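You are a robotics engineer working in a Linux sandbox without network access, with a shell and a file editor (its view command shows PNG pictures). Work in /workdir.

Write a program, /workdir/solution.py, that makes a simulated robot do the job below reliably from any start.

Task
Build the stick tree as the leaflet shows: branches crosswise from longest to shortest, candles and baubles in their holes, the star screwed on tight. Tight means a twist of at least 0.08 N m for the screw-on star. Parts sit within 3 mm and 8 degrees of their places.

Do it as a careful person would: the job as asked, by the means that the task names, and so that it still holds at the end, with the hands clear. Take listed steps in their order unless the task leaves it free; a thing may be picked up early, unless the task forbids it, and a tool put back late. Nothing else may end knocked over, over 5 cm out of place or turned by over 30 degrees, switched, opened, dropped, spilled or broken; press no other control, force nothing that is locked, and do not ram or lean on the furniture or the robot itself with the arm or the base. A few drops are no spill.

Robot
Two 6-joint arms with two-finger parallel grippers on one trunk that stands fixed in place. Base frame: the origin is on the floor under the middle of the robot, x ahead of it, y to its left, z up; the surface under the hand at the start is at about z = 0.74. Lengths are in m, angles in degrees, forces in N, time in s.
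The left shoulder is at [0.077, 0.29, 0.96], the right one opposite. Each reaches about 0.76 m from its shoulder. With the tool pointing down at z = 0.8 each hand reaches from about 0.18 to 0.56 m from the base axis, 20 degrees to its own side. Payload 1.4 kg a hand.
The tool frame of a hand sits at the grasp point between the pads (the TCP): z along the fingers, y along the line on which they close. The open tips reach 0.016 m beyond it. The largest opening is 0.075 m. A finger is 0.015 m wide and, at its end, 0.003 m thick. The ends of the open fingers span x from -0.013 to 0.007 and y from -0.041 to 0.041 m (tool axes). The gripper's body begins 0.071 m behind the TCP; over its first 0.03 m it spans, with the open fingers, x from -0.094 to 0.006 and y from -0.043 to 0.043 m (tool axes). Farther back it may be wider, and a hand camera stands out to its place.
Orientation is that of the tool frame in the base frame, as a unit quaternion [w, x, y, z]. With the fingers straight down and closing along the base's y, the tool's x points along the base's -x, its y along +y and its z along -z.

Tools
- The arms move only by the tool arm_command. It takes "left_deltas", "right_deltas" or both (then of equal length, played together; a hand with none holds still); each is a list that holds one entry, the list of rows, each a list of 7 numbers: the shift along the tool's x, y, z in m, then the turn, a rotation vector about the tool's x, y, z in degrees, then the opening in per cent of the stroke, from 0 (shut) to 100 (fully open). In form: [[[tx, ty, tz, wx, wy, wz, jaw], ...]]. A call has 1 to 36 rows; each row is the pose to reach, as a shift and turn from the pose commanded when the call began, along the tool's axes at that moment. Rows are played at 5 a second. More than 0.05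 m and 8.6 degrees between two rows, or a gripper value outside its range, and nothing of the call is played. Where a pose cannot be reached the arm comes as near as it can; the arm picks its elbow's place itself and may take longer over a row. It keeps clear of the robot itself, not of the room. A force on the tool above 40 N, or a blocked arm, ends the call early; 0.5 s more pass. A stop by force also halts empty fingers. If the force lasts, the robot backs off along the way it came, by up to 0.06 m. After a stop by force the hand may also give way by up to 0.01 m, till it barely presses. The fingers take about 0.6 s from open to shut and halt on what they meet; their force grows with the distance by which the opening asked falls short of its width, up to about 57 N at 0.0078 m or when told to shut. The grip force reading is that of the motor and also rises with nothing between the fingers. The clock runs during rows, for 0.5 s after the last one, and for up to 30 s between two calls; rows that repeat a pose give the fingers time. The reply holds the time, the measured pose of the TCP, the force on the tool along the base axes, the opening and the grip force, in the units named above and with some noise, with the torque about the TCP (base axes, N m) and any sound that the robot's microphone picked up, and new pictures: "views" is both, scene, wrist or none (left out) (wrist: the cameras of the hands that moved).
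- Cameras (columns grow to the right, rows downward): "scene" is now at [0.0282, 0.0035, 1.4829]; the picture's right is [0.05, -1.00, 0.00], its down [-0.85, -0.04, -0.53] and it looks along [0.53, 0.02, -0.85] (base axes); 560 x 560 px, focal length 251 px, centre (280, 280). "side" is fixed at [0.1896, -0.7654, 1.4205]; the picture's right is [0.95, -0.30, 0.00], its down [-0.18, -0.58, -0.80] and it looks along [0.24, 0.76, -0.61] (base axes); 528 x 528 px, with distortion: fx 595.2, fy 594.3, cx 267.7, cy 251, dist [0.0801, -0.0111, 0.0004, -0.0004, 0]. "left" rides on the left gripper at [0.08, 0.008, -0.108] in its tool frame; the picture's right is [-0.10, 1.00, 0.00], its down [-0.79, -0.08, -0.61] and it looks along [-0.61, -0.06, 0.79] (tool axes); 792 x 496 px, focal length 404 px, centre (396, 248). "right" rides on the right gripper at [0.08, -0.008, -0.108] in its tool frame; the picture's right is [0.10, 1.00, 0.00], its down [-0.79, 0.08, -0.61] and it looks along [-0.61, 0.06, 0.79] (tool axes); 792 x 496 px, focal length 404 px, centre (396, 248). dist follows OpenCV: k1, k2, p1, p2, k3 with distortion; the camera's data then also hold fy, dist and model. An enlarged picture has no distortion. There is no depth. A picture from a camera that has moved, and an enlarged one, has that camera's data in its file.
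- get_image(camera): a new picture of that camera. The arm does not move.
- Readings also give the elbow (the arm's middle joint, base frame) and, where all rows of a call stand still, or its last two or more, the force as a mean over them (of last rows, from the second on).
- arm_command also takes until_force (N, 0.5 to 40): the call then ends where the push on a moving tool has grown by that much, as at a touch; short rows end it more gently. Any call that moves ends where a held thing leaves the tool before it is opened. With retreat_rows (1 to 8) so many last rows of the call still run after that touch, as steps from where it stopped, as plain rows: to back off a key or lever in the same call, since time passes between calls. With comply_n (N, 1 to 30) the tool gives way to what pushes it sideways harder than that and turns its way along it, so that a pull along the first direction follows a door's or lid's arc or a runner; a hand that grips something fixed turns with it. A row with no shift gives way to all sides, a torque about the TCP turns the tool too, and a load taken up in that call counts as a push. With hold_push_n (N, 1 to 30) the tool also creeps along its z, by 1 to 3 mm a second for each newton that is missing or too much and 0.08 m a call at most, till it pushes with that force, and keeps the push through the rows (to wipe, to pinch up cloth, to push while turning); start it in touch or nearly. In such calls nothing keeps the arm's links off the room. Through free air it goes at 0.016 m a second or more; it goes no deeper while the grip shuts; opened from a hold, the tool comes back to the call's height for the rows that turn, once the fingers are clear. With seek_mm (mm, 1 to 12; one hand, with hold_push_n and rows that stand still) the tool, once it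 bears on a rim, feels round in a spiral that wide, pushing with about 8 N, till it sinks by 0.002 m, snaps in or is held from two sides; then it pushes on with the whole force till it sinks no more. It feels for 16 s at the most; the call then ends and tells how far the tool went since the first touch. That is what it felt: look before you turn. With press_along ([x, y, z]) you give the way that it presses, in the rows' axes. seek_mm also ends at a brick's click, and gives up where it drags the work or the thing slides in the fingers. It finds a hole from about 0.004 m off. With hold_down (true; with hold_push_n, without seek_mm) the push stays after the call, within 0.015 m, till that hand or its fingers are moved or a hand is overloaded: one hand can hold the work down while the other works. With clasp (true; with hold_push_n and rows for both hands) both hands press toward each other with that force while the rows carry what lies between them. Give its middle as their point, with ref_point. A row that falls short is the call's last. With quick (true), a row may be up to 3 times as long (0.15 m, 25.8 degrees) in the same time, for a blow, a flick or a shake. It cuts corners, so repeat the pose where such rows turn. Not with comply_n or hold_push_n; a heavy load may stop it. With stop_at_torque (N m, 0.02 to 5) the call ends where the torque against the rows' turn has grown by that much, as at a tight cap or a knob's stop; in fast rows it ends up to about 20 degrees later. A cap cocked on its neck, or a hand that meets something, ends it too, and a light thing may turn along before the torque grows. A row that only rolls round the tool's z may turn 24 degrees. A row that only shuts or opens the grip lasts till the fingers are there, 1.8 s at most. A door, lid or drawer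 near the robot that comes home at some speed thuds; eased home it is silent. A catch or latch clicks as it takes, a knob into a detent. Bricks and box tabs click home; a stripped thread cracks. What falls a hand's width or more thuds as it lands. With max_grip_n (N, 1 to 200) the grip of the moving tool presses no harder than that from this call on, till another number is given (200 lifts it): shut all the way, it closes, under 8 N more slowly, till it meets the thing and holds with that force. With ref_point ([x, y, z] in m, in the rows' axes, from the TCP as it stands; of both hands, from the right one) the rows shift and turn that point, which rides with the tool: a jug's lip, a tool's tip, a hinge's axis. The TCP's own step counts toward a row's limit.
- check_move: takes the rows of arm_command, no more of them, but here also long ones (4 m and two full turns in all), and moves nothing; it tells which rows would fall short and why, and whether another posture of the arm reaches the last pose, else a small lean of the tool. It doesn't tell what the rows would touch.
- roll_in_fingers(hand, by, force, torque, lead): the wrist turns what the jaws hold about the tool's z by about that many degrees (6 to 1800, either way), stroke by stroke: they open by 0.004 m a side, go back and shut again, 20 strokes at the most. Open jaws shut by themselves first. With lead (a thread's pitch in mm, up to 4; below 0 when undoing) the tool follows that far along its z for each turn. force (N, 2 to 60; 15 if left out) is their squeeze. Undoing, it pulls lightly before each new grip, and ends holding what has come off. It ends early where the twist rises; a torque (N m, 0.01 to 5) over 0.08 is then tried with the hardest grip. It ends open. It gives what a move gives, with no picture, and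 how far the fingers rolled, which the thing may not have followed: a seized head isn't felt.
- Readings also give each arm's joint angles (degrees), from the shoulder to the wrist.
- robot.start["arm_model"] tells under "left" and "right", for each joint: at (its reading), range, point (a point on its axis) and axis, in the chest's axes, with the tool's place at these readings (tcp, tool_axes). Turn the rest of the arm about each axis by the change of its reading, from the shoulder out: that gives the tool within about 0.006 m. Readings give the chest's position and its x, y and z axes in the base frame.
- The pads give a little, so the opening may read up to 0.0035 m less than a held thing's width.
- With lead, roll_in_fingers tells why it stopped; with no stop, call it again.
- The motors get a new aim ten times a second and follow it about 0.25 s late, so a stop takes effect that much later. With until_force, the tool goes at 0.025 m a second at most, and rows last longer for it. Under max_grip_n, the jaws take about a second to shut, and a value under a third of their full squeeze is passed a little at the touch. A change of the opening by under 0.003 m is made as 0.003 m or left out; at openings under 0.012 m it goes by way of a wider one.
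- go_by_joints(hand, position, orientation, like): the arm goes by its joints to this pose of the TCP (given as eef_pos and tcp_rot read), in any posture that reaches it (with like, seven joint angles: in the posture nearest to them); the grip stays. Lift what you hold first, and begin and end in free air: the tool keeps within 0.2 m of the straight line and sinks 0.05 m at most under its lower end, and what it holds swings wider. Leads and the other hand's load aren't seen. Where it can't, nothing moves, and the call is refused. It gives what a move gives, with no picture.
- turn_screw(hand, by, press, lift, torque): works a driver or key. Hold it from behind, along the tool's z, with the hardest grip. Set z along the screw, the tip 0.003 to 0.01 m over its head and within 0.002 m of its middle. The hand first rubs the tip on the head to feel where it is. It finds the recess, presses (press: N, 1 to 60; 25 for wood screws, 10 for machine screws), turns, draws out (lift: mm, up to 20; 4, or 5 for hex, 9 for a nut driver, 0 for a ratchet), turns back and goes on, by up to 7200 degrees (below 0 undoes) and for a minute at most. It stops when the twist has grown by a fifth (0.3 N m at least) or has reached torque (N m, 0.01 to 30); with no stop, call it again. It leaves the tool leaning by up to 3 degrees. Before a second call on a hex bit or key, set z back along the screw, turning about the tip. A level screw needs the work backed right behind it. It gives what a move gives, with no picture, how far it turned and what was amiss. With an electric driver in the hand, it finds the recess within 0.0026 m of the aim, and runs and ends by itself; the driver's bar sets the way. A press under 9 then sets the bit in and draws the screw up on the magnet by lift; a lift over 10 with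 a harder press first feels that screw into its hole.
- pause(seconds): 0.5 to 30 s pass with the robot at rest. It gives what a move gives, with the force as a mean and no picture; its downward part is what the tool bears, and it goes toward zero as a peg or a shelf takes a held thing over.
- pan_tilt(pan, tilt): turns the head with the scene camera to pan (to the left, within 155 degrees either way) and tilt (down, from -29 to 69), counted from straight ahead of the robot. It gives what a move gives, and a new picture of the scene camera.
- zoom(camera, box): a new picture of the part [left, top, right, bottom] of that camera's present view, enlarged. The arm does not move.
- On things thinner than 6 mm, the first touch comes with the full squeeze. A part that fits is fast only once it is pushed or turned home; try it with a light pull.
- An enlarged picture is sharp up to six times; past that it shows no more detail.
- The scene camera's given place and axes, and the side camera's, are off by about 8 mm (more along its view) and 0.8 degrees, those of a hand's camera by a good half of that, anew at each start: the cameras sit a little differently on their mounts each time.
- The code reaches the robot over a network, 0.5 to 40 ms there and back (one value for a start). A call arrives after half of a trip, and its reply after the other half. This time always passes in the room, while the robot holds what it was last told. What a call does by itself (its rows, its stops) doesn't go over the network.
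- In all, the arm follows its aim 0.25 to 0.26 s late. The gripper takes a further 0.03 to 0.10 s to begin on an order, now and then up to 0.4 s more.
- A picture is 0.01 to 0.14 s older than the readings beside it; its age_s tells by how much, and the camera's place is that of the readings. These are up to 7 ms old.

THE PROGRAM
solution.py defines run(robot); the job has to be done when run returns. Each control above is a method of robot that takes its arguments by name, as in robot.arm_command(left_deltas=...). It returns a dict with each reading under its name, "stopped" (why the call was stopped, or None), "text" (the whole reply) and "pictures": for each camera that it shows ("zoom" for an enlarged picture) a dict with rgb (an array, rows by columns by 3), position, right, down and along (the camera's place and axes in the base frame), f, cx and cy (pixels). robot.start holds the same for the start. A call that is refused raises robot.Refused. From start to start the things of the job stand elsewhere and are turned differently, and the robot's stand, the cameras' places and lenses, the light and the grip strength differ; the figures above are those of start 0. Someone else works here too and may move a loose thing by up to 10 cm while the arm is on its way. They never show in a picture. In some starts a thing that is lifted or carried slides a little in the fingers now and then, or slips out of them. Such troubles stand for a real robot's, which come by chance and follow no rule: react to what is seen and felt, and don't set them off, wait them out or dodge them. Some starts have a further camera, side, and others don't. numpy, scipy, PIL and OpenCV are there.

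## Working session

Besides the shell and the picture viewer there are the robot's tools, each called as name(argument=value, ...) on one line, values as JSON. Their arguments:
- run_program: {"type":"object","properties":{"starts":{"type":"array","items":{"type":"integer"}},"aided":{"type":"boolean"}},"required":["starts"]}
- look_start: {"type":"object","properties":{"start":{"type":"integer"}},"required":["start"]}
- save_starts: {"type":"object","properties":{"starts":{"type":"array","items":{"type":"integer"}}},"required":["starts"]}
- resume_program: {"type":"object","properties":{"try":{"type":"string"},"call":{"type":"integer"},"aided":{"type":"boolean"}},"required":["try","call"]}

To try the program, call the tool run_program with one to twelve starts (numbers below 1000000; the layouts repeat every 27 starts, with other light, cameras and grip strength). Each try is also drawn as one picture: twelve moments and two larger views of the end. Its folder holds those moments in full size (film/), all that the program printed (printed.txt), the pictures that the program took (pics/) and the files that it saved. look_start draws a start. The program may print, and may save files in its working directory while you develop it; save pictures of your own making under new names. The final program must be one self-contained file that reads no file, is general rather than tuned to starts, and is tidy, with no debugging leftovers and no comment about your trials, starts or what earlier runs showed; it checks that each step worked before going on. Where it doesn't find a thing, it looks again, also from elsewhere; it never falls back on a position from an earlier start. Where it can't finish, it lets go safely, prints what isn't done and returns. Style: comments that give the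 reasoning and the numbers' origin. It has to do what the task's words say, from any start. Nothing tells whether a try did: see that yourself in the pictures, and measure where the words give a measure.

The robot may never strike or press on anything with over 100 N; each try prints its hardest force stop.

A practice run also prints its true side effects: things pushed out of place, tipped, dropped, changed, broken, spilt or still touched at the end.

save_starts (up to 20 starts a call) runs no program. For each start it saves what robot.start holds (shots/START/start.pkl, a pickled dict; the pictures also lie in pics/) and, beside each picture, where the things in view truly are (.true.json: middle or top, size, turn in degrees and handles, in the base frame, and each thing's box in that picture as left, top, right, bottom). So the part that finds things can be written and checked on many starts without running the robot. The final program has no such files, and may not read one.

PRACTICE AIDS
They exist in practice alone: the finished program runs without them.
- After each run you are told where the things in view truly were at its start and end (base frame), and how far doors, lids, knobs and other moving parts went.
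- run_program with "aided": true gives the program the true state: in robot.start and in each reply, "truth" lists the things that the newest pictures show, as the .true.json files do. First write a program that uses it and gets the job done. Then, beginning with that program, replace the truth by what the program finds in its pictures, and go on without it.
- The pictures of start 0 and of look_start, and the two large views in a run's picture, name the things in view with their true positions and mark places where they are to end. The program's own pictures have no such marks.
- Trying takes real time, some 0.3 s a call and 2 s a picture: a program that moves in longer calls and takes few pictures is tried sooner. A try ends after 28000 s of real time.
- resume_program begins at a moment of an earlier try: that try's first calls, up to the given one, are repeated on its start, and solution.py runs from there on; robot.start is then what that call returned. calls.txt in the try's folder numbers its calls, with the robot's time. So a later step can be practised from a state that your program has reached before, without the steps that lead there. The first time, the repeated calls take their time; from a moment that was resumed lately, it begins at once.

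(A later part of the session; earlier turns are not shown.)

run_program(starts=[23,50,77,104,212,239,266,293], aided=true)

```text
start 23: the program ran to its end; ended at 122 s after 81 calls; force stops 0; side effects: none; picture: runs/035_start23/film.png
truly, at the start (base frame, m): square trunk rod middle [0.474, 0.125, 0.855], turned -90.0 degrees; tree branch middle [0.349, 0.312, 0.759], turned -90.0 degrees; tree branch middle [0.409, -0.212, 0.759], turned -90.0 degrees; tree branch middle [0.24, 0.026, 0.759], turned -91.0 degrees; tree branch middle [0.409, 0.312, 0.759], turned -90.0 degrees; tree branch middle [0.236, 0.24, 0.759], turned -1.0 degrees; tree branch middle [0.349, -0.212, 0.759], turned -90.0 degrees; tree branch middle [0.214, -0.244, 0.759], turned 95.0 degrees; tree branch middle [0.272, 0.374, 0.759], turned -154.0 degrees; wooden candle middle [0.472, 0.215, 0.783], turned -90.0 degrees; wooden candle middle [0.472, -0.115, 0.783], turned -90.0 degrees; wooden candle middle [0.472, 0.27, 0.783], turned -90.0 degrees; wooden candle middle [0.472, -0.17, 0.783], turned -90.0 degrees; wooden bauble middle [0.36, 0.156, 0.764], turned -77.0 degrees; wooden bauble middle [0.438, 0.43, 0.764], turned -167.0 degrees; wooden bauble middle [0.353, -0.324, 0.764], turned -162.0 degrees
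truly, at the end (base frame, m): square trunk rod middle [0.474, 0.125, 0.855], turned -90.0 degrees; tree branch middle [0.349, 0.312, 0.759], turned -90.0 degrees; tree branch middle [0.409, -0.212, 0.759], turned -90.0 degrees; tree branch middle [0.24, 0.026, 0.759], turned -91.0 degrees; tree branch middle [0.409, 0.312, 0.759], turned -90.0 degrees; tree branch middle [0.236, 0.24, 0.759], turned -1.0 degrees; tree branch middle [0.349, -0.212, 0.759], turned -90.0 degrees; tree branch middle [0.214, -0.244, 0.759], turned 95.0 degrees; tree branch middle [0.272, 0.374, 0.759], turned -154.0 degrees; wooden candle middle [0.472, 0.215, 0.783], turned -90.0 degrees; wooden candle middle [0.472, -0.115, 0.783], turned -90.0 degrees; wooden candle middle [0.472, 0.27, 0.783], turned -90.0 degrees; wooden candle middle [0.472, -0.17, 0.783], turned -90.0 degrees; wooden bauble middle [0.36, 0.156, 0.764], turned -77.0 degrees; wooden bauble middle [0.174, -0.148, 0.755], turned -135.0 degrees; wooden bauble middle [0.438, 0.43, 0.764], turned -167.0 degrees

start 50: the program ran to its end; ended at 131 s after 64 calls; force stops 0; side effects: none; picture: runs/035_start50/film.png
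truly, at the start (base frame, m): square trunk rod middle [0.474, 0.125, 0.855], turned -90.0 degrees; tree branch middle [0.349, 0.312, 0.759], turned -90.0 degrees; tree branch middle [0.409, -0.212, 0.759], turned -90.0 degrees; tree branch middle [0.24, 0.026, 0.759], turned -91.0 degrees; tree branch middle [0.409, 0.312, 0.759], turned -90.0 degrees; tree branch middle [0.236, 0.24, 0.759], turned -1.0 degrees; tree branch middle [0.349, -0.212, 0.759], turned -90.0 degrees; tree branch middle [0.214, -0.244, 0.759], turned 95.0 degrees; tree branch middle [0.272, 0.374, 0.759], turned -154.0 degrees; wooden candle middle [0.472, 0.215, 0.783], turned -90.0 degrees; wooden candle middle [0.472, -0.115, 0.783], turned -90.0 degrees; wooden candle middle [0.472, 0.27, 0.783], turned -90.0 degrees; wooden candle middle [0.472, -0.17, 0.783], turned -90.0 degrees; wooden bauble middle [0.36, 0.156, 0.764], turned -77.0 degrees; wooden bauble middle [0.174, -0.148, 0.755], turned -135.0 degrees; wooden bauble middle [0.438, 0.43, 0.764], turned -167.0 degrees
truly, at the end (base frame, m): square trunk rod middle [0.474, 0.125, 0.855], turned -90.0 degrees; tree branch middle [0.349, 0.312, 0.759], turned -90.0 degrees; tree branch middle [0.409, -0.212, 0.759], turned -90.0 degrees; tree branch middle [0.24, 0.026, 0.759], turned -91.0 degrees; tree branch middle [0.409, 0.312, 0.759], turned -90.0 degrees; tree branch middle [0.236, 0.24, 0.759], turned -1.0 degrees; tree branch middle [0.349, -0.212, 0.759], turned -90.0 degrees; tree branch middle [0.214, -0.244, 0.759], turned 95.0 degrees; tree branch middle [0.272, 0.374, 0.759], turned -154.0 degrees; wooden candle middle [0.472, 0.215, 0.783], turned -90.0 degrees; wooden candle middle [0.472, -0.115, 0.783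], turned -90.0 degrees; wooden candle middle [0.472, 0.27, 0.783], turned -90.0 degrees; wooden candle middle [0.472, -0.17, 0.783], turned -90.0 degrees; wooden bauble middle [0.36, 0.156, 0.764], turned -77.0 degrees; wooden bauble middle [0.174, -0.148, 0.755], turned -135.0 degrees; wooden bauble middle [0.438, 0.43, 0.764], turned -167.0 degrees

start 77: the program ran to its end; ended at 116 s after 60 calls; force stops 0; side effects: none; picture: runs/035_start77/film.png
truly, at the start (base frame, m): square trunk rod middle [0.474, 0.125, 0.855], turned -90.0 degrees; tree branch middle [0.349, 0.312, 0.759], turned -90.0 degrees; tree branch middle [0.409, -0.212, 0.759], turned -90.0 degrees; tree branch middle [0.24, 0.026, 0.759], turned -91.0 degrees; tree branch middle [0.409, 0.312, 0.759], turned -90.0 degrees; tree branch middle [0.236, 0.24, 0.759], turned -1.0 degrees; tree branch middle [0.349, -0.212, 0.759], turned -90.0 degrees; tree branch middle [0.214, -0.244, 0.759], turned 95.0 degrees; tree branch middle [0.272, 0.374, 0.759], turned -154.0 degrees; wooden candle middle [0.472, 0.215, 0.783], turned -90.0 degrees; wooden candle middle [0.472, -0.115, 0.783], turned -90.0 degrees; wooden candle middle [0.472, 0.27, 0.783], turned -90.0 degrees; wooden candle middle [0.472, -0.17, 0.783], turned -90.0 degrees; wooden bauble middle [0.36, 0.156, 0.764], turned -77.0 degrees; wooden bauble middle [0.174, -0.148, 0.755], turned -135.0 degrees; wooden bauble middle [0.438, 0.43, 0.764], turned -167.0 degrees
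truly, at the end (base frame, m): square trunk rod middle [0.474, 0.125, 0.855], turned -90.0 degrees; tree branch middle [0.349, 0.312, 0.759], turned -90.0 degrees; tree branch middle [0.409, -0.212, 0.759], turned -90.0 degrees; tree branch middle [0.24, 0.026, 0.759], turned -91.0 degrees; tree branch middle [0.409, 0.312, 0.759], turned -90.0 degrees; tree branch middle [0.236, 0.24, 0.759], turned -1.0 degrees; tree branch middle [0.349, -0.212, 0.759], turned -90.0 degrees; tree branch middle [0.214, -0.244, 0.759], turned 95.0 degrees; tree branch middle [0.272, 0.374, 0.759], turned -154.0 degrees; wooden candle middle [0.472, 0.215, 0.783], turned -90.0 degrees; wooden candle middle [0.472, -0.115, 0.783], turned -90.0 degrees; wooden candle middle [0.472, 0.27, 0.783], turned -90.0 degrees; wooden candle middle [0.472, -0.17, 0.783], turned -90.0 degrees; wooden bauble middle [0.36, 0.156, 0.764], turned -77.0 degrees; wooden bauble middle [0.174, -0.148, 0.755], turned -135.0 degrees; wooden bauble middle [0.438, 0.43, 0.764], turned -167.0 degrees

start 104: the program ran to its end; ended at 128 s after 64 calls; force stops 0; side effects: none; picture: runs/035_start104/film.png
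truly, at the start (base frame, m): square trunk rod middle [0.474, 0.125, 0.855], turned -90.0 degrees; tree branch middle [0.349, 0.312, 0.759], turned -90.0 degrees; tree branch middle [0.409, -0.212, 0.759], turned -90.0 degrees; tree branch middle [0.24, 0.026, 0.759], turned -91.0 degrees; tree branch middle [0.409, 0.312, 0.759], turned -90.0 degrees; tree branch middle [0.236, 0.24, 0.759], turned -1.0 degrees; tree branch middle [0.349, -0.212, 0.759], turned -90.0 degrees; tree branch middle [0.214, -0.244, 0.759], turned 95.0 degrees; tree branch middle [0.272, 0.374, 0.759], turned -154.0 degrees; wooden candle middle [0.472, 0.215, 0.783], turned -90.0 degrees; wooden candle middle [0.472, -0.115, 0.783], turned -90.0 degrees; wooden candle middle [0.472, 0.27, 0.783], turned -90.0 degrees; wooden candle middle [0.472, -0.17, 0.783], turned -90.0 degrees; wooden bauble middle [0.36, 0.156, 0.764], turned -77.0 degrees; wooden bauble middle [0.174, -0.148, 0.755], turned -135.0 degrees; wooden bauble middle [0.438, 0.43, 0.764], turned -167.0 degrees
truly, at the end (base frame, m): square trunk rod middle [0.474, 0.125, 0.855], turned -90.0 degrees; tree branch middle [0.349, 0.312, 0.759], turned -90.0 degrees; tree branch middle [0.409, -0.212, 0.759], turned -90.0 degrees; tree branch middle [0.24, 0.026, 0.759], turned -91.0 degrees; tree branch middle [0.409, 0.312, 0.759], turned -90.0 degrees; tree branch middle [0.236, 0.24, 0.759], turned -1.0 degrees; tree branch middle [0.349, -0.212, 0.759], turned -90.0 degrees; tree branch middle [0.214, -0.244, 0.759], turned 95.0 degrees; tree branch middle [0.272, 0.374, 0.759], turned -154.0 degrees; wooden candle middle [0.472, 0.215, 0.783], turned -90.0 degrees; wooden candle middle [0.472, -0.115, 0.783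], turned -90.0 degrees; wooden candle middle [0.472, 0.27, 0.783], turned -90.0 degrees; wooden candle middle [0.472, -0.17, 0.783], turned -90.0 degrees; wooden bauble middle [0.36, 0.156, 0.764], turned -77.0 degrees; wooden bauble middle [0.174, -0.148, 0.755], turned -135.0 degrees; wooden bauble middle [0.438, 0.43, 0.764], turned -167.0 degrees

start 212: the program ran to its end; ended at 135 s after 85 calls; force stops 0; side effects: none; picture: runs/035_start212/film.png
truly, at the start (base frame, m): square trunk rod middle [0.474, 0.125, 0.855], turned -90.0 degrees; tree branch middle [0.349, 0.312, 0.759], turned -90.0 degrees; tree branch middle [0.409, -0.212, 0.759], turned -90.0 degrees; tree branch middle [0.24, 0.026, 0.759], turned -91.0 degrees; tree branch middle [0.409, 0.312, 0.759], turned -90.0 degrees; tree branch middle [0.236, 0.24, 0.759], turned -1.0 degrees; tree branch middle [0.349, -0.212, 0.759], turned -90.0 degrees; tree branch middle [0.214, -0.244, 0.759], turned 95.0 degrees; tree branch middle [0.272, 0.374, 0.759], turned -154.0 degrees; wooden candle middle [0.472, 0.215, 0.783], turned -90.0 degrees; wooden candle middle [0.472, -0.115, 0.783], turned -90.0 degrees; wooden candle middle [0.472, 0.27, 0.783], turned -90.0 degrees; wooden candle middle [0.472, -0.17, 0.783], turned -90.0 degrees; wooden bauble middle [0.36, 0.156, 0.764], turned -77.0 degrees; wooden bauble middle [0.174, -0.148, 0.755], turned -135.0 degrees; wooden bauble middle [0.438, 0.43, 0.764], turned -167.0 degrees
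truly, at the end (base frame, m): square trunk rod middle [0.474, 0.125, 0.855], turned -90.0 degrees; tree branch middle [0.349, 0.312, 0.759], turned -90.0 degrees; tree branch middle [0.409, -0.212, 0.759], turned -90.0 degrees; tree branch middle [0.24, 0.026, 0.759], turned -91.0 degrees; tree branch middle [0.409, 0.312, 0.759], turned -90.0 degrees; tree branch middle [0.236, 0.24, 0.759], turned -1.0 degrees; tree branch middle [0.349, -0.212, 0.759], turned -90.0 degrees; tree branch middle [0.214, -0.244, 0.759], turned 95.0 degrees; tree branch middle [0.272, 0.374, 0.759], turned -154.0 degrees; wooden candle middle [0.472, 0.215, 0.783], turned -90.0 degrees; wooden candle middle [0.472, -0.115, 0.783], turned -90.0 degrees; wooden candle middle [0.472, 0.27, 0.783], turned -90.0 degrees; wooden candle middle [0.472, -0.17, 0.783], turned -90.0 degrees; wooden bauble middle [0.36, 0.156, 0.764], turned -77.0 degrees; wooden bauble middle [0.174, -0.148, 0.755], turned -135.0 degrees; wooden bauble middle [0.438, 0.43, 0.764], turned -167.0 degrees

start 239: the program ran to its end; ended at 222 s after 95 calls; force stops 0; side effects: none; picture: runs/035_start239/film.png
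truly, at the start (base frame, m): square trunk rod middle [0.474, 0.125, 0.855], turned -90.0 degrees; tree branch middle [0.349, 0.312, 0.759], turned -90.0 degrees; tree branch middle [0.409, -0.212, 0.759], turned -90.0 degrees; tree branch middle [0.24, 0.026, 0.759], turned -91.0 degrees; tree branch middle [0.409, 0.312, 0.759], turned -90.0 degrees; tree branch middle [0.236, 0.24, 0.759], turned -1.0 degrees; tree branch middle [0.349, -0.212, 0.759], turned -90.0 degrees; tree branch middle [0.214, -0.244, 0.759], turned 95.0 degrees; tree branch middle [0.272, 0.374, 0.759], turned -154.0 degrees; wooden candle middle [0.472, 0.215, 0.783], turned -90.0 degrees; wooden candle middle [0.472, -0.115, 0.783], turned -90.0 degrees; wooden candle middle [0.472, 0.27, 0.783], turned -90.0 degrees; wooden candle middle [0.472, -0.17, 0.783], turned -90.0 degrees; wooden bauble middle [0.36, 0.156, 0.764], turned -77.0 degrees; wooden bauble middle [0.174, -0.148, 0.755], turned -135.0 degrees; wooden bauble middle [0.438, 0.43, 0.764], turned -167.0 degrees
truly, at the end (base frame, m): square trunk rod middle [0.474, 0.125, 0.855], turned -90.0 degrees; tree branch middle [0.349, 0.312, 0.759], turned -90.0 degrees; tree branch middle [0.409, -0.212, 0.759], turned -90.0 degrees; tree branch middle [0.24, 0.026, 0.759], turned -91.0 degrees; tree branch middle [0.409, 0.312, 0.759], turned -90.0 degrees; tree branch middle [0.236, 0.24, 0.759], turned -1.0 degrees; tree branch middle [0.349, -0.212, 0.759], turned -90.0 degrees; tree branch middle [0.214, -0.244, 0.759], turned 95.0 degrees; tree branch middle [0.272, 0.374, 0.759], turned -154.0 degrees; wooden candle middle [0.472, 0.215, 0.783], turned -90.0 degrees; wooden candle middle [0.472, -0.115, 0.783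], turned -90.0 degrees; wooden candle middle [0.472, 0.27, 0.783], turned -90.0 degrees; wooden candle middle [0.472, -0.17, 0.783], turned -90.0 degrees; wooden bauble middle [0.36, 0.156, 0.764], turned -77.0 degrees; wooden bauble middle [0.286, -0.193, 0.764], turned 120.0 degrees; wooden bauble middle [0.353, -0.324, 0.764], turned -162.0 degrees
out [ 0.276 -0.206  0.749] []

start 266: the program ran to its end; ended at 261 s after 109 calls; force stops 0; side effects: none; picture: runs/035_start266/film.png
truly, at the start (base frame, m): square trunk rod middle [0.474, 0.125, 0.855], turned -90.0 degrees; tree branch middle [0.349, 0.312, 0.759], turned -90.0 degrees; tree branch middle [0.409, -0.212, 0.759], turned -90.0 degrees; tree branch middle [0.24, 0.026, 0.759], turned -91.0 degrees; tree branch middle [0.409, 0.312, 0.759], turned -90.0 degrees; tree branch middle [0.236, 0.24, 0.759], turned -1.0 degrees; tree branch middle [0.349, -0.212, 0.759], turned -90.0 degrees; tree branch middle [0.214, -0.244, 0.759], turned 95.0 degrees; tree branch middle [0.272, 0.374, 0.759], turned -154.0 degrees; wooden candle middle [0.472, 0.215, 0.783], turned -90.0 degrees; wooden candle middle [0.472, -0.115, 0.783], turned -90.0 degrees; wooden candle middle [0.472, 0.27, 0.783], turned -90.0 degrees; wooden candle middle [0.472, -0.17, 0.783], turned -90.0 degrees; wooden bauble middle [0.36, 0.156, 0.764], turned -77.0 degrees; wooden bauble middle [0.174, -0.148, 0.755], turned -135.0 degrees; wooden bauble middle [0.438, 0.43, 0.764], turned -167.0 degrees
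truly, at the end (base frame, m): square trunk rod middle [0.474, 0.125, 0.855], turned -90.0 degrees; tree branch middle [0.349, 0.312, 0.759], turned -90.0 degrees; tree branch middle [0.409, -0.212, 0.759], turned -90.0 degrees; tree branch middle [0.24, 0.026, 0.759], turned -91.0 degrees; tree branch middle [0.409, 0.312, 0.759], turned -90.0 degrees; tree branch middle [0.236, 0.24, 0.759], turned -1.0 degrees; tree branch middle [0.349, -0.212, 0.759], turned -90.0 degrees; tree branch middle [0.214, -0.244, 0.759], turned 95.0 degrees; tree branch middle [0.272, 0.374, 0.759], turned -154.0 degrees; wooden candle middle [0.472, 0.215, 0.783], turned -90.0 degrees; wooden candle middle [0.472, -0.115, 0.783], turned -90.0 degrees; wooden candle middle [0.472, 0.27, 0.783], turned -90.0 degrees; wooden candle middle [0.472, -0.17, 0.783], turned -90.0 degrees; wooden bauble middle [0.36, 0.156, 0.764], turned -77.0 degrees; wooden bauble middle [0.174, -0.148, 0.755], turned -135.0 degrees; wooden bauble middle [0.438, 0.43, 0.764], turned -167.0 degrees

start 293: the program ran to its end; ended at 221 s after 89 calls; force stops 0; side effects: none; picture: runs/035_start293/film.png
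truly, at the start (base frame, m): square trunk rod middle [0.474, 0.125, 0.855], turned -90.0 degrees; tree branch middle [0.349, 0.312, 0.759], turned -90.0 degrees; tree branch middle [0.409, -0.212, 0.759], turned -90.0 degrees; tree branch middle [0.24, 0.026, 0.759], turned -91.0 degrees; tree branch middle [0.409, 0.312, 0.759], turned -90.0 degrees; tree branch middle [0.236, 0.24, 0.759], turned -1.0 degrees; tree branch middle [0.349, -0.212, 0.759], turned -90.0 degrees; tree branch middle [0.214, -0.244, 0.759], turned 95.0 degrees; tree branch middle [0.272, 0.374, 0.759], turned -154.0 degrees; wooden candle middle [0.472, 0.215, 0.783], turned -90.0 degrees; wooden candle middle [0.472, -0.115, 0.783], turned -90.0 degrees; wooden candle middle [0.472, 0.27, 0.783], turned -90.0 degrees; wooden candle middle [0.472, -0.17, 0.783], turned -90.0 degrees; wooden bauble middle [0.36, 0.156, 0.764], turned -77.0 degrees; wooden bauble middle [0.174, -0.148, 0.755], turned -135.0 degrees; wooden bauble middle [0.438, 0.43, 0.764], turned -167.0 degrees
truly, at the end (base frame, m): square trunk rod middle [0.474, 0.125, 0.855], turned -90.0 degrees; tree branch middle [0.349, 0.312, 0.759], turned -90.0 degrees; tree branch middle [0.409, -0.212, 0.759], turned -90.0 degrees; tree branch middle [0.24, 0.026, 0.759], turned -91.0 degrees; tree branch middle [0.409, 0.312, 0.759], turned -90.0 degrees; tree branch middle [0.236, 0.24, 0.759], turned -1.0 degrees; tree branch middle [0.349, -0.212, 0.759], turned -90.0 degrees; tree branch middle [0.214, -0.244, 0.759], turned 95.0 degrees; tree branch middle [0.272, 0.374, 0.759], turned -154.0 degrees; wooden candle middle [0.472, 0.215, 0.783], turned -90.0 degrees; wooden candle middle [0.472, -0.115, 0.783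], turned -90.0 degrees; wooden candle middle [0.472, 0.27, 0.783], turned -90.0 degrees; wooden candle middle [0.472, -0.17, 0.783], turned -90.0 degrees; wooden bauble middle [0.36, 0.156, 0.764], turned -77.0 degrees; wooden bauble middle [0.247, -0.227, 0.757], turned -154.0 degrees; wooden bauble middle [0.438, 0.43, 0.764], turned -167.0 degrees
out [ 0.246 -0.232  0.749] []
```

```bash
cd /workdir; for s in 23 50 77 104 212 239 266 293; do echo "== $s"; tail -n 14 runs/035_start$s/dev.txt | cut -c1-220; done
```

```text
== 23
[47] travel right 10 rows, miss [ 0.1 -0.6 -0.6] [-0.12 -0.   -0.24 -0.35  0.08  0.09] None
[48] calib right unsure 0.6
[49] travel right 11 rows, miss [0.4 0.2 2.3] [ 0.09 -0.01  0.52  0.45  0.05  0.26] None
[49] saved awake 49
[50] travel right 11 rows, miss [-1.3  0.9  1.2] [ 0.11 -0.04  0.22  0.54  0.34 -0.17] None
[51] examine bauble [ 0.187 -0.143  0.74 ] 0.89 19 up 1.00 True
[52] travel right 12 rows, miss [ 0.4 -0.4 -0.3] [ 0.07  0.06 -0.01 -0.14 -0.21 -0.17] None
[54] travel left 29 rows, miss [ 0.7 -0.4 -0.8] [ 0.04  0.25  0.29  0.06 -0.01 -0.27] None
[55] examine bauble [ 0.187 -0.143  0.74 ] 0.95 22 up 1.00 False
[57] travel left 27 rows, miss [-0.6 -1.3  0.2] [-0.22 -0.21 -0.17  0.09  0.01  0.06] None
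[65] survey [('branch 5', [0.249, 0.246, 0.759]), ('branch 3', [0.253, 0.031, 0.759]), ('branch 8', [0.285, 0.381, 0.759]), ('branch 1', [0.362, 0.318, 0.759]), ('branch 7', [0.228, -0.239, 0.759]), ('branch 4', [0.422, 
[73] survey [('branch 5', [0.249, 0.246, 0.759]), ('branch 3', [0.253, 0.031, 0.759]), ('branch 8', [0.285, 0.381, 0.759]), ('branch 1', [0.362, 0.318, 0.759]), ('branch 7', [0.228, -0.239, 0.759]), ('branch 4', [0.422, 
[81] survey [('branch 5', [0.249, 0.246, 0.759]), ('branch 3', [0.253, 0.031, 0.759]), ('branch 8', [0.285, 0.381, 0.759]), ('branch 1', [0.362, 0.318, 0.759]), ('branch 7', [0.228, -0.239, 0.759]), ('branch 4', [0.422, 
[81] saved end 81
== 50
[44] saved awake 44
[45] travel right 11 rows, miss [0.3 0.9 1.3] [-0.03  0.02  0.35  0.39  0.27  0.13] None
[46] examine bauble [ 0.167 -0.146  0.74 ] 1.00 18 up 1.00 True
[47] travel right 11 rows, miss [1.  0.9 0.6] [ 0.38  0.22  0.34  0.24 -0.2  -0.36] None
[49] travel left 30 rows, miss [-1.7 -1.5 -1. ] [-0.23  0.73  1.17  0.74 -0.09 -0.37] None
[50] examine bauble [ 0.167 -0.146  0.74 ] 0.81 23 up 1.00 True
[51] travel left 29 rows, miss [0.2 0.1 2. ] [-0.12 -0.08  0.39  0.32  0.13 -0.12] None
[52] travel right 8 rows, miss [ 0.5  0.4 -0.7] [-0.04  0.14 -0.12 -0.33  0.17 -0.03] None
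[53] examine bauble [ 0.167 -0.144  0.74 ] 0.93 14 up 1.00 False
[55] travel right 8 rows, miss [-0.4  0.7  0.1] [-0.02 -0.23 -0.17 -0.03  0.22  0.21] None
[58] survey [('branch 5', [0.231, 0.243, 0.759]), ('branch 4', [0.404, 0.315, 0.759]), ('branch 8', [0.267, 0.378, 0.759]), ('branch 3', [0.234, 0.029, 0.759]), ('branch 1', [0.344, 0.315, 0.759]), ('branch 6', [0.343, -
[61] survey [('branch 5', [0.231, 0.243, 0.759]), ('branch 4', [0.404, 0.315, 0.759]), ('branch 8', [0.267, 0.378, 0.759]), ('branch 3', [0.234, 0.029, 0.759]), ('branch 1', [0.344, 0.315, 0.759]), ('branch 6', [0.343, -
[64] survey [('branch 5', [0.231, 0.243, 0.759]), ('branch 4', [0.404, 0.315, 0.759]), ('branch 8', [0.267, 0.378, 0.759]), ('branch 3', [0.234, 0.029, 0.759]), ('branch 1', [0.344, 0.315, 0.759]), ('branch 6', [0.343, -
[64] saved end 64
== 77
[42] travel right 10 rows, miss [ 0.   1.  -0.3] [ 0.23  0.2   0.14 -0.04 -0.18  0.04] None
[43] calib right unsure 0.6
[44] travel right 11 rows, miss [-2.1 -1.3  2.3] [-0.5  -0.35  0.19  0.41  0.07  0.55] None
[44] saved awake 44
[45] travel right 13 rows, miss [-0.   1.1 -0.6] [-0.12  0.08 -0.   -0.24  0.42 -0.1 ] None
[46] examine bauble [ 0.178 -0.142  0.74 ] 0.97 19 up 1.00 True
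[47] travel right 13 rows, miss [-0.4 -1.1 -1.4] [-0.2  -0.13 -0.42 -0.43 -0.03  0.46] None
[48] travel left 27 rows, miss [-1.2  0.8 -0.3] [-0.1  -0.15 -0.21  0.11  0.15  0.01] None
[49] examine bauble [ 0.178 -0.142  0.74 ] 0.90 22 up 1.00 False
[51] travel left 23 rows, miss [-0.2 -0.5  0.1] [-0.2   0.23  0.17  0.28  0.25  0.39] None
[54] survey [('branch 3', [0.241, 0.033, 0.759]), ('branch 5', [0.234, 0.248, 0.759]), ('branch 7', [0.219, -0.238, 0.759]), ('branch 4', [0.406, 0.322, 0.759]), ('branch 8', [0.268, 0.382, 0.759]), ('branch 1', [0.346, 
[57] survey [('branch 3', [0.241, 0.033, 0.759]), ('branch 5', [0.234, 0.248, 0.759]), ('branch 7', [0.219, -0.238, 0.759]), ('branch 4', [0.406, 0.322, 0.759]), ('branch 8', [0.268, 0.382, 0.759]), ('branch 1', [0.346, 
[60] survey [('branch 3', [0.241, 0.033, 0.759]), ('branch 5', [0.234, 0.248, 0.759]), ('branch 7', [0.219, -0.238, 0.759]), ('branch 4', [0.406, 0.322, 0.759]), ('branch 8', [0.268, 0.382, 0.759]), ('branch 1', [0.346, 
[60] saved end 60
== 104
[44] saved awake 44
[45] travel right 12 rows, miss [-0.4  1.8  0.6] [0.1  0.21 0.33 0.27 0.46 0.  ] None
[46] examine bauble [ 0.189 -0.145  0.74 ] 0.95 19 up 1.00 True
[47] travel right 12 rows, miss [-0.5  0.2  0.1] [ 0.   -0.04 -0.02  0.1  -0.01  0.11] None
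[49] travel left 25 rows, miss [ 0.5 -3.4 -0.6] [-0.13  0.43  0.7  -0.36 -0.11 -0.34] None
[50] examine bauble [ 0.188 -0.145  0.74 ] 0.90 23 up 1.00 True
[51] travel left 29 rows, miss [-0.6 -1.1  0.6] [-0.17 -0.26 -0.1   0.13 -0.06 -0.2 ] None
[52] travel right 9 rows, miss [ 0.3 -1.6  0.3] [-0.33  0.14  0.2   0.3  -0.16  0.23] None
[53] examine bauble [ 0.189 -0.143  0.74 ] 0.93 15 up 1.00 False
[55] travel right 8 rows, miss [-0.5  0.9  0.8] [ 0.02 -0.15  0.05  0.23  0.17  0.01] None
[58] survey [('branch 3', [0.256, 0.03, 0.759]), ('branch 7', [0.23, -0.24, 0.759]), ('branch 4', [0.425, 0.317, 0.759]), ('branch 5', [0.251, 0.245, 0.759]), ('branch 8', [0.287, 0.379, 0.759]), ('branch 1', [0.365, 0.3
[61] survey [('branch 3', [0.256, 0.03, 0.759]), ('branch 7', [0.23, -0.24, 0.759]), ('branch 4', [0.425, 0.317, 0.759]), ('branch 5', [0.251, 0.245, 0.759]), ('branch 8', [0.287, 0.379, 0.759]), ('branch 1', [0.365, 0.3
[64] survey [('branch 3', [0.256, 0.03, 0.759]), ('branch 7', [0.23, -0.24, 0.759]), ('branch 4', [0.425, 0.317, 0.759]), ('branch 5', [0.251, 0.245, 0.759]), ('branch 8', [0.287, 0.379, 0.759]), ('branch 1', [0.365, 0.3
[64] saved end 64
== 212
[49] saved awake 49
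[50] travel right 11 rows, miss [-1.  -0.1 -1.1] [-0.11  0.14 -0.23 -0.19  0.34 -0.22] None
[51] examine bauble [ 0.157 -0.156  0.74 ] 0.42 19 up 1.00 True
[52] travel right 11 rows, miss [ 0.7 -0.5  0.6] [-0.01 -0.13  0.05 -0.15 -0.03  0.15] None
[54] travel left 34 rows, miss [-1.2 -0.3 -1.2] [-0.18  0.09 -0.01 -0.15  0.18  0.24] None
[55] examine bauble [ 0.155 -0.157  0.74 ] 0.72 21 up 1.00 True
[57] travel left 35 rows, miss [ 0.5 -1.1  0.3] [-0.28  0.16  0.21  0.25  0.03  0.16] None
[58] travel right 8 rows, miss [ 0.3  0.2 -0.2] [ 0.14 -0.1  -0.13 -0.29 -0.13 -0.25] None
[59] examine bauble [ 0.158 -0.155  0.74 ] 0.93 15 up 1.00 False
[61] travel right 8 rows, miss [1.  0.7 0.1] [ 0.22  0.12  0.15  0.03  0.   -0.09] None
[69] survey [('branch 5', [0.224, 0.232, 0.759]), ('branch 3', [0.226, 0.017, 0.759]), ('branch 8', [0.261, 0.366, 0.759]), ('branch 4', [0.398, 0.302, 0.759]), ('branch 1', [0.338, 0.302, 0.759]), ('branch 6', [0.333, -
[77] survey [('branch 5', [0.224, 0.232, 0.759]), ('branch 3', [0.226, 0.017, 0.759]), ('branch 8', [0.261, 0.366, 0.759]), ('branch 4', [0.398, 0.302, 0.759]), ('branch 1', [0.338, 0.302, 0.759]), ('branch 6', [0.333, -
[85] survey [('branch 5', [0.224, 0.232, 0.759]), ('branch 3', [0.226, 0.017, 0.759]), ('branch 8', [0.261, 0.366, 0.759]), ('branch 4', [0.398, 0.302, 0.759]), ('branch 1', [0.338, 0.302, 0.759]), ('branch 6', [0.333, -
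[85] saved end 85
== 239
[75]    settle [-2.5 -0.8  0.4] back 
[76]    settle [-2.9 -0.2 -0.4] back 
[76] at grip [-2.9 -0.2 -0.4] opening 0.0351 asked 0.035
[77] gripped 0.0181 0.019
[78] lifted 1.00 17 grip off [2.6 0.  1.6 0.  0.  0. ]
[79] travel right 17 rows, miss [ 0.7 -0.4 -0.5] [-0.08  0.3   0.2  -0.06  0.01  0.32] bauble
[81] travel left 37 rows, miss [-3.5 -0.5 -1.6] [-0.24  0.01 -0.35 -0.08 -0.13  0.56] None
[83]    held bauble [[31.6, 0.96]] [ -0.7  -0.1  -1.7  -8.7 -25.6  -6.2]
[83] carried bauble score 1.00 slid 0.0014 1.6 cost 1.3 play 0.008 hands 2
[88] put down bauble score 1.00 off 0.0005 13.5 
[91] travel left 24 rows, miss [ 0.1  1.6 -0. ] [ 0.01  0.19  0.15  0.01  0.39 -0.3 ] None
[92] travel right 8 rows, miss [-1.1  0.4 -0.9] [-0.04 -0.08 -0.3  -0.03  0.02 -0.08] None
[95] survey [('branch 7', [0.203, -0.257, 0.759]), ('branch 5', [0.228, 0.228, 0.759]), ('branch 3', [0.23, 0.014, 0.759]), ('branch 8', [0.264, 0.363, 0.759]), ('branch 4', [0.401, 0.299, 0.759]), ('branch 1', [0.341, 0
[95] saved end 95
== 266
[89] search left [0.32  0.16  0.759] 9 of 261 ['bauble']
[90] travel left 10 rows, miss [ 1.2 -3.4  2.4] [-0.04 -0.07  0.6  -0.15 -0.18 -0.02] None
[91] search left [0.24  0.08  0.759] 3 of 252 []
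[92] travel left 13 rows, miss [-0.1 -0.1 -0.4] [-0.25  0.07 -0.07  0.01  0.27 -0.17] None
[93] travel right 12 rows, miss [-0.9  0.9 -0.2] [-0.02  0.03 -0.02 -0.02  0.4  -0.17] None
[94] examine bauble [ 0.174 -0.136  0.74 ] 1.00 18 up 1.00 True
[95] travel right 12 rows, miss [ 0.5  1.2 -0. ] [ 0.32 -0.13 -0.12 -0.1  -0.05 -0.2 ] None
[96] travel left 28 rows, miss [-0.1  0.6 -0.9] [-0.04 -0.19 -0.51 -0.5   0.26 -0.05] None
[97] examine bauble [ 0.173 -0.137  0.74 ] 0.94 23 up 1.00 False
[100] travel left 30 rows, miss [ 0.5 -0.4 -0.5] [ 0.01  0.08 -0.02 -0.08 -0.18  0.14] None
[103] survey [('branch 5', [0.236, 0.252, 0.759]), ('branch 8', [0.272, 0.386, 0.759]), ('branch 3', [0.24, 0.038, 0.759]), ('branch 4', [0.409, 0.324, 0.759]), ('branch 7', [0.214, -0.233, 0.759]), ('branch 1', [0.349, 
[106] survey [('branch 5', [0.236, 0.252, 0.759]), ('branch 8', [0.272, 0.386, 0.759]), ('branch 3', [0.24, 0.038, 0.759]), ('branch 4', [0.409, 0.324, 0.759]), ('branch 7', [0.214, -0.233, 0.759]), ('branch 1', [0.349, 
[109] survey [('branch 5', [0.236, 0.252, 0.759]), ('branch 8', [0.272, 0.386, 0.759]), ('branch 3', [0.24, 0.038, 0.759]), ('branch 4', [0.409, 0.324, 0.759]), ('branch 7', [0.214, -0.233, 0.759]), ('branch 1', [0.349, 
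[109] saved end 109
== 293
[69] travel right 15 rows, miss [ 1.1  0.2 -0.2] [ 0.02  0.28  0.2  -0.09  0.21  0.09] bauble
[70] travel left 26 rows, miss [-3.9  0.4 -4.9] [-0.3  -0.15 -1.23 -0.69  0.21  0.36] None
[72]    held bauble [[21.1, 0.79], [21.36, 0.84], [21.45, 0.84], [21.8, 0.84], [22.36, 0.87]] [  -2.2   -2.7   -3.6  123.1 -146.5   40.9]
[72] carried bauble score 1.00 slid 0.0030 9.1 cost 1.1 play 0.008 hands 2
[74] travel left 34 rows, miss [0.1 1.7 2. ] [ 0.16 -0.33  0.21 -0.06  0.2  -0.31] None
[75] travel right 19 rows, miss [-0.5  0.3  2. ] [-0.01 -0.31  0.15  0.51  0.23  0.  ] bauble
[76] travel left 29 rows, miss [-2.2 -0.7 -3.6] [-0.17  0.25 -0.35 -0.27 -0.07  0.08] None
[78]    held bauble [[18.9, 1.0]] [-0.4  0.1  0.8  4.5  9.6  4.2]
[78] carried bauble score 0.95 slid 0.0012 0.4 cost 7.0 play 0.002 hands 2
[83] put down bauble score 0.00 off 0.0030 0.0 
[85] travel left 29 rows, miss [-0.1  0.9  0.2] [ 0.28 -0.11 -0.01 -0.12 -0.16 -0.23] None
[86] travel right 14 rows, miss [-0.7 -0.1 -0.3] [ 0.15  0.11 -0.04  0.13 -0.3   0.08] None
[89] survey [('branch 5', [0.241, 0.228, 0.759]), ('branch 3', [0.245, 0.015, 0.76]), ('branch 1', [0.354, 0.3, 0.759]), ('branch 7', [0.219, -0.256, 0.759]), ('branch 4', [0.415, 0.3, 0.759]), ('branch 8', [0.277, 0.363
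[89] saved end 89
```

```bash
cd /workdir && cat src/plan.py
```

```text
# ---------------------------------------------------------------- choosing how to hold a part

STAND_OFF = 0.045  # a hand comes in and leaves over this length
PADS = np.array([0, 0, 0.008])  # the middle of the pads, in the tool's frame
MEASURED = 2.0  # a hold that has been measured may be this much tighter than one that is only planned


class Hold:
    """The tool's pose T in a part's frame: turned by R, with the part's point `at` at `contact` between the pads."""

    def __init__(self, R, at, contact, width, cost, steady=True):
        self.T, self.width, self.cost, self.steady = pose(R, np.subtract(at, R @ contact)), width, cost, steady


def down_to(R, at, floor, up):
    """Where `at` lies between the pads when the fingertips are 3 mm above `floor`, measured along `up`."""
    lowest = (FINGER[:, :3] * (1, 0, 1) @ (R.T @ up) - FINGER[:, 3]).min()
    return R.T @ up * (np.dot(at, up) - floor - 0.003 + lowest)


def all_holds(name):
    """The holds for a part. Fingers that lean by some 40 degrees reach both the table and the tree, and their
    camera sees the hole, so other leans cost more; those near 90 are for setting up a part that lies."""
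    if name == "rod":
        for pitch, height in itertools.product((55, 65, 75, 85, 95, 110), (0.075, 0.1, 0.125)):
            for flip in (0, 180) if pitch > 80 else (0,):
                yield Hold(tool_axes(0, pitch) @ rot_z(flip), height * UP, (-0.002, 0, 0.004 if pitch < 70 else 0.011),
                           ROD_WIDTH, abs(pitch - 55) / 30 + 10 * height)
    elif name == "candle":
        for pitch, height in itertools.product((0, 15, 30, 40, 50, 56, 62, 70, 80, 90, 110), (0.036, 0.045)):
            for flip in (0, 180) if pitch > 80 else (0,):
                deep = 0.007 if pitch < 60 and height < 0.04 else 0.012
                yield Hold(tool_axes(0, pitch) @ rot_z(flip), height * UP, (-0.002, 0, deep),
                           CANDLE_WIDTH, (abs(pitch - 40) / 25) ** 1.5 + 100 * (height - 0.036))
        # One that lies awkwardly is taken with the fingertips' corners, or end to end, and laid down afresh.
        for lean, end in itertools.product((0, 20, 35, 50), (1, -1)):
            yield Hold(tool_axes(0, 90 + end * lean) @ rot_z(90 - 90 * end), FLAME_TOP / 2 * UP, (0.0015, 0, 0.0137), CANDLE_WIDTH, 6)
        yield Hold(rot([np.pi / 2, 0, 0]), FLAME_TOP / 2 * UP, (0.0015, 0, 0.0127), FLAME_TOP, 9, False)
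    elif name == "bauble":
        middle, width, corner = BALL_CENTRE * UP, 2 * BALL_RADIUS, (0.0005, 0, 0.012)
        for pitch, roll in itertools.product((-48, -30, -15, 0, 15, 30, 40, 50, 60, 70, 85, 100, 115, 128), (0, 20, -20, 40, -40)):
            cost = (abs(pitch - 40) / 35) ** 1.5 + abs(roll) / 15
            for flip in (0, 180) if 65 < pitch < 110 and not roll else (0,):
                yield Hold(tool_axes(0, pitch) @ rot_z(roll + flip), middle, (-0.0015, 0, 0.0105 if pitch < 55 else 0.0115), width, cost)
            if 15 < pitch < 70 and not roll:  # a ball that sits on a rack leaves room only for the fingertips' corners
                yield Hold(tool_axes(0, pitch), middle, corner, width, cost + 1)
            if pitch < 0 and abs(roll) < 30:  # under the robot's stand the pads reach just past its middle
                yield Hold(tool_axes(0, pitch) @ rot_z(roll), middle, (0.0045, 0, 0.0125), width, cost + 2)
        # Farther under it only the fingertips' ends get at the ball, with the gripper's body just over the board and
        # its camera just off the stand. That will do for moving the bauble away.
        for pitch, short in itertools.product((-33, -35), (0, 1, 2)):
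            yield Hold(tool_axes(0, pitch), middle, (-0.0005, 0, 0.016 + 0.001 * short), width, 6 + 2 * short, False)
        # Behind the tree the hand has to lean out sideways. Up to 42 degrees the stem passes the lower fingertip.
        for pitch, roll in itertools.product((25, 33, 40), (60, -60, 75, -75, 90, -90)):
            yield Hold(tool_axes(0, pitch) @ rot_z(roll), middle, corner, width, 2.5)
    elif name == "star":
        # It is taken across two tips. Only the level pair serves on the tree; the others are for moving it.
        pitches = 30, 40, 50, 60, 70, 80, 90, 105, 120, 135, 143, 150
        for pitch, turn, flip in itertools.product(pitches, (0, 72, -72, 144, -144), (0, 180)):
            about = rot([0, np.radians(turn), 0])
            R = about @ tool_axes(90, pitch) @ rot_z(flip)
            at = STAR_CENTRE * UP + about[:, 2] * STAR_OUTER * math.sin(math.pi / 10)
            up = R.T @ (0, -1, 0)
            x = -0.002 - 0.005 * up[0]  # toward the fingertip's lower corner
            z = (down_to(R, at, -STAR_THICKNESS / 2, R @ up) @ up - x * up[0]) / up[2]
            if z < 0.016:
                yield Hold(R, at, (x, 0, z), STAR_SPAN, abs(pitch - 70) / 30 + 2 * (turn != 0))
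    else:
        # It is held off its middle, as the gripper's body has to pass the rod. It may lie on its side, or so
        # close to the board's edge that only its upper half can be taken.
        ways = ((0, BRANCH_WIDTH, BRANCH_HEIGHT / 2, 0), (0, BRANCH_WIDTH, BRANCH_HEIGHT / 2 - BOARD_HEIGHT + 0.001, 1.5),
                (90, BRANCH_HEIGHT, BRANCH_WIDTH / 2, 3), (-90, BRANCH_HEIGHT, BRANCH_WIDTH / 2, 3))
        offs = [off for off in (-0.06, -0.025, 0, 0.012, 0.022, 0.035, 0.05, 0.062, 0.075, 0.088) if abs(off) < SHAPES[name].length / 2 - 0.012]
        for pitch, off, (roll, width, down, cost) in itertools.product((-30, -15, 0, 15, 22, 28, 35, 42, 50), offs, ways):
            turn = rot([np.radians(roll), 0, 0])
            R, at = turn @ tool_axes(0, pitch), np.array([-off, 0, 0])
            contact = down_to(R, at, -down, turn[:, 2]) + R.T @ (0.006 * math.sin(np.radians(pitch)), 0, 0)
            yield Hold(R, at, contact, width, cost + abs(pitch - 38) / 30 + 15 * abs(off - 0.03))
        # Beside the robot's body the hand has to lean sideways. It then holds by the edges, which will do for
        # moving the branch away. The fingertips reach `deep` beyond its top edge.
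        leans = np.radians((8, -8, 15, -15, 22, -22, 28, -28))
        for pitch, off, lean, deep in itertools.product((0, 15, 30), offs[1:7], leans, (0.0055, 0.0085)):
            turn, s, c = rot([lean, 0, 0]), abs(math.sin(lean)), math.cos(lean)
            R, at, edge = turn @ tool_axes(0, pitch), np.array([-off, 0, 0]), (BRANCH_HEIGHT * c - BRANCH_WIDTH * s) / 2
            yield Hold(R, at, down_to(R, at, edge - deep - 0.003, turn[:, 2]), BRANCH_WIDTH * c + BRANCH_HEIGHT * s,
                       2 + 6 * s + 0.01 / deep + 30 * abs(off), False)


@lru_cache(maxsize=None)
def holds(name):
    """The holds in which the part stays clear of the gripper's body, cheapest first."""
    body = PALM["left"], FINGER[FINGER[:, 2] < -0.04] * (1, 0, 1, 1)
    solids = Solids([part(name, np.eye(4))])
    return sorted((h for h in all_holds(name) if solids.gap(moved_beads(h.T, np.vstack(body))) > 0.008),
                  key=lambda h: h.cost)


@lru_cache(maxsize=None)
def twins(name, seated=False):
    """The turns that leave a part as it is. A candle has so little room at its seat that it needs finer steps."""
    step = {"rod": 90, "candle": 5 if seated else 15, "bauble": 15}.get(name, 180)
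    return [pose(rot_z(a)) for a in range(0, 360, step)]


def way_out(tool):
    """Halfway between up and back along the fingers, and parallel to the pads."""
    way = UP - tool[:3, 2]
    return unit(way - tool[:3, 1] * (way @ tool[:3, 1]))


def stand_off(tool, length=STAND_OFF):
    return shifted(tool, length * way_out(tool))


class Reach:
    """An arm at a spot: the part's pose T, how far each finger stands off it when open, and what that costs."""

    def __init__(self, arm, hold, spot, T, play, cost):
        self.arm, self.hold, self.T, self.play, self.cost = arm, hold, T, play, cost
        self.lift, self.swing = spot.lift, spot.swing
        self.opening = min(FULL_OPENING, hold.width + 2 * max(play, 0.0018))  # the least step of the jaws is 3 mm

    def tools(self):
        """Poses that the tool passes through there."""
        tool = self.T @ self.hold.T
        return ([stand_off(tool)] + [shifted(tool, h * UP) for h in np.arange(0, self.lift + 0.03, 0.02)] +
                [self.T @ pose(rot_z(-a)) @ self.hold.T for a in range(15, self.swing + 1, 15)])


def tightness(solids, beads, tool):
    """Below 1 where there is room: the fingertips need 1.3 mm, and what is farther from them more, up to 10 mm."""
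    need = np.minimum(0.0008 + 0.035 * np.linalg.norm(beads[:, :3] - tool[:3, 3], axis=1), 0.01)
    return float((need / np.maximum(solids.gaps(beads), 1e-6)).max())


class Spot:
    """Where a hand is to take or leave a part: at one of `poses`, held `lift` higher on the way, and turned
    there clockwise by `swing` degrees."""

    def __init__(self, name, poses, lift, solids, seated=False, swing=0):
        self.name, self.lift, self.solids, self.seated, self.swing, self.known = name, lift, solids, seated, swing, {}
        self.poses = [(T @ turn, i) for i, T in enumerate(poses) for turn in twins(name, seated)
                      if not lift or solids["left"].gap(moved_beads(shifted(T @ turn, lift * UP), SHAPES[name].beads)) > 0.001]

    def reach(self, arm, hold):
        if (arm, hold) not in self.known:
            self.known[arm, hold] = self.cheapest(arm, hold)
        return self.known[arm, hold]

    def cheapest(self, arm, hold, tightest=1.0):
        """The best way for an arm to come here with a hold and to leave again, or None. Later poses cost more."""
        options, solids, best = [], self.solids[arm.hand], None
        eye = arm.mount[:3, 3]
        # A stem within 30 degrees of the hand's line of sight is hidden by its ball, and can't be aimed.
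        if self.seated and (not hold.steady or self.name == "bauble" and hold.T[2, :3] @ unit(eye - PADS) > 0.866):
            return None
        for T, rank in self.poses:
            tool = T @ hold.T
            qs = [arm.solve(tool) if tool[2, 2] < 0.2 else None]
            if arm.room(qs[0]) > 3:
                qs += [arm.solve(stand_off(tool)), arm.solve(shifted(tool, self.lift * UP))]
                qs += [arm.solve(T @ pose(rot_z(-a)) @ hold.T) for a in range(30, self.swing + 1, 30)]
                room = min(map(arm.room, qs))
                # With the elbow nearly straight or the wrist bent far to a side, small moves need large turns.
                if room > 3:
                    clumsy = (28 / elbow_bend(qs[0])) ** 2 + 0.3 / math.cos(max(abs(qs[0][4]), abs(qs[-1][4]))) ** 2
                    options.append((6 / room + 2 * max(0, 4 - room) + clumsy + 0.5 * rank, T, tool, qs))
        for cost, T, tool, qs in sorted(options, key=lambda o: o[0]):
            blind = solids.gap(specks(np.linspace(apply(tool, PADS), apply(stand_off(tool), eye), 16)[2:])) < 0.004
            cost, whole = cost + 4 * blind, None
            for play in (0.0006, 0.002, 0.004, 0.008):
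                carried = hand_beads(arm.hand, min(FULL_OPENING, hold.width + 2 * play))
                tight = tightness(solids, moved_beads(tool, carried), tool)
                if tight > tightest or best and cost + 0.25 + 3 * max(tight, whole or 0) ** 2 > best.cost - 0.1:
                    break
                whole = whole or max(tightness(solids, arm.beads(q, carried), arm.tool(q))
                                     for q in qs + [(qs[0] + qs[1]) / 2, (qs[0] + qs[2]) / 2])
                total = cost + 0.002 / max(play, 0.001) + 3 * max(tight, whole) ** 2
                if whole < tightest and (best is None or total < best.cost):
                    best = Reach(arm, hold, self, T, play, total)
        return best


def best_move(arms, *spots, limit=20.0):
    """The cheapest arm and hold that serve at all the spots: its cost and a Reach for each spot, or None."""
    best = None
    for hold, arm in itertools.product(holds(spots[0].name), arms):
        cost, found = hold.cost, []
        for spot in spots:
            # No spot costs less than 0.7, which saves trying most holds.
            reach = spot.reach(arm, hold) if cost + 0.7 * (len(spots) - len(found)) < limit else None
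            if reach is None:
                break
            found.append(reach)
            cost += reach.cost
        if len(found) == len(spots) and cost < limit:
            best, limit = (cost, *found), cost
    return best
```

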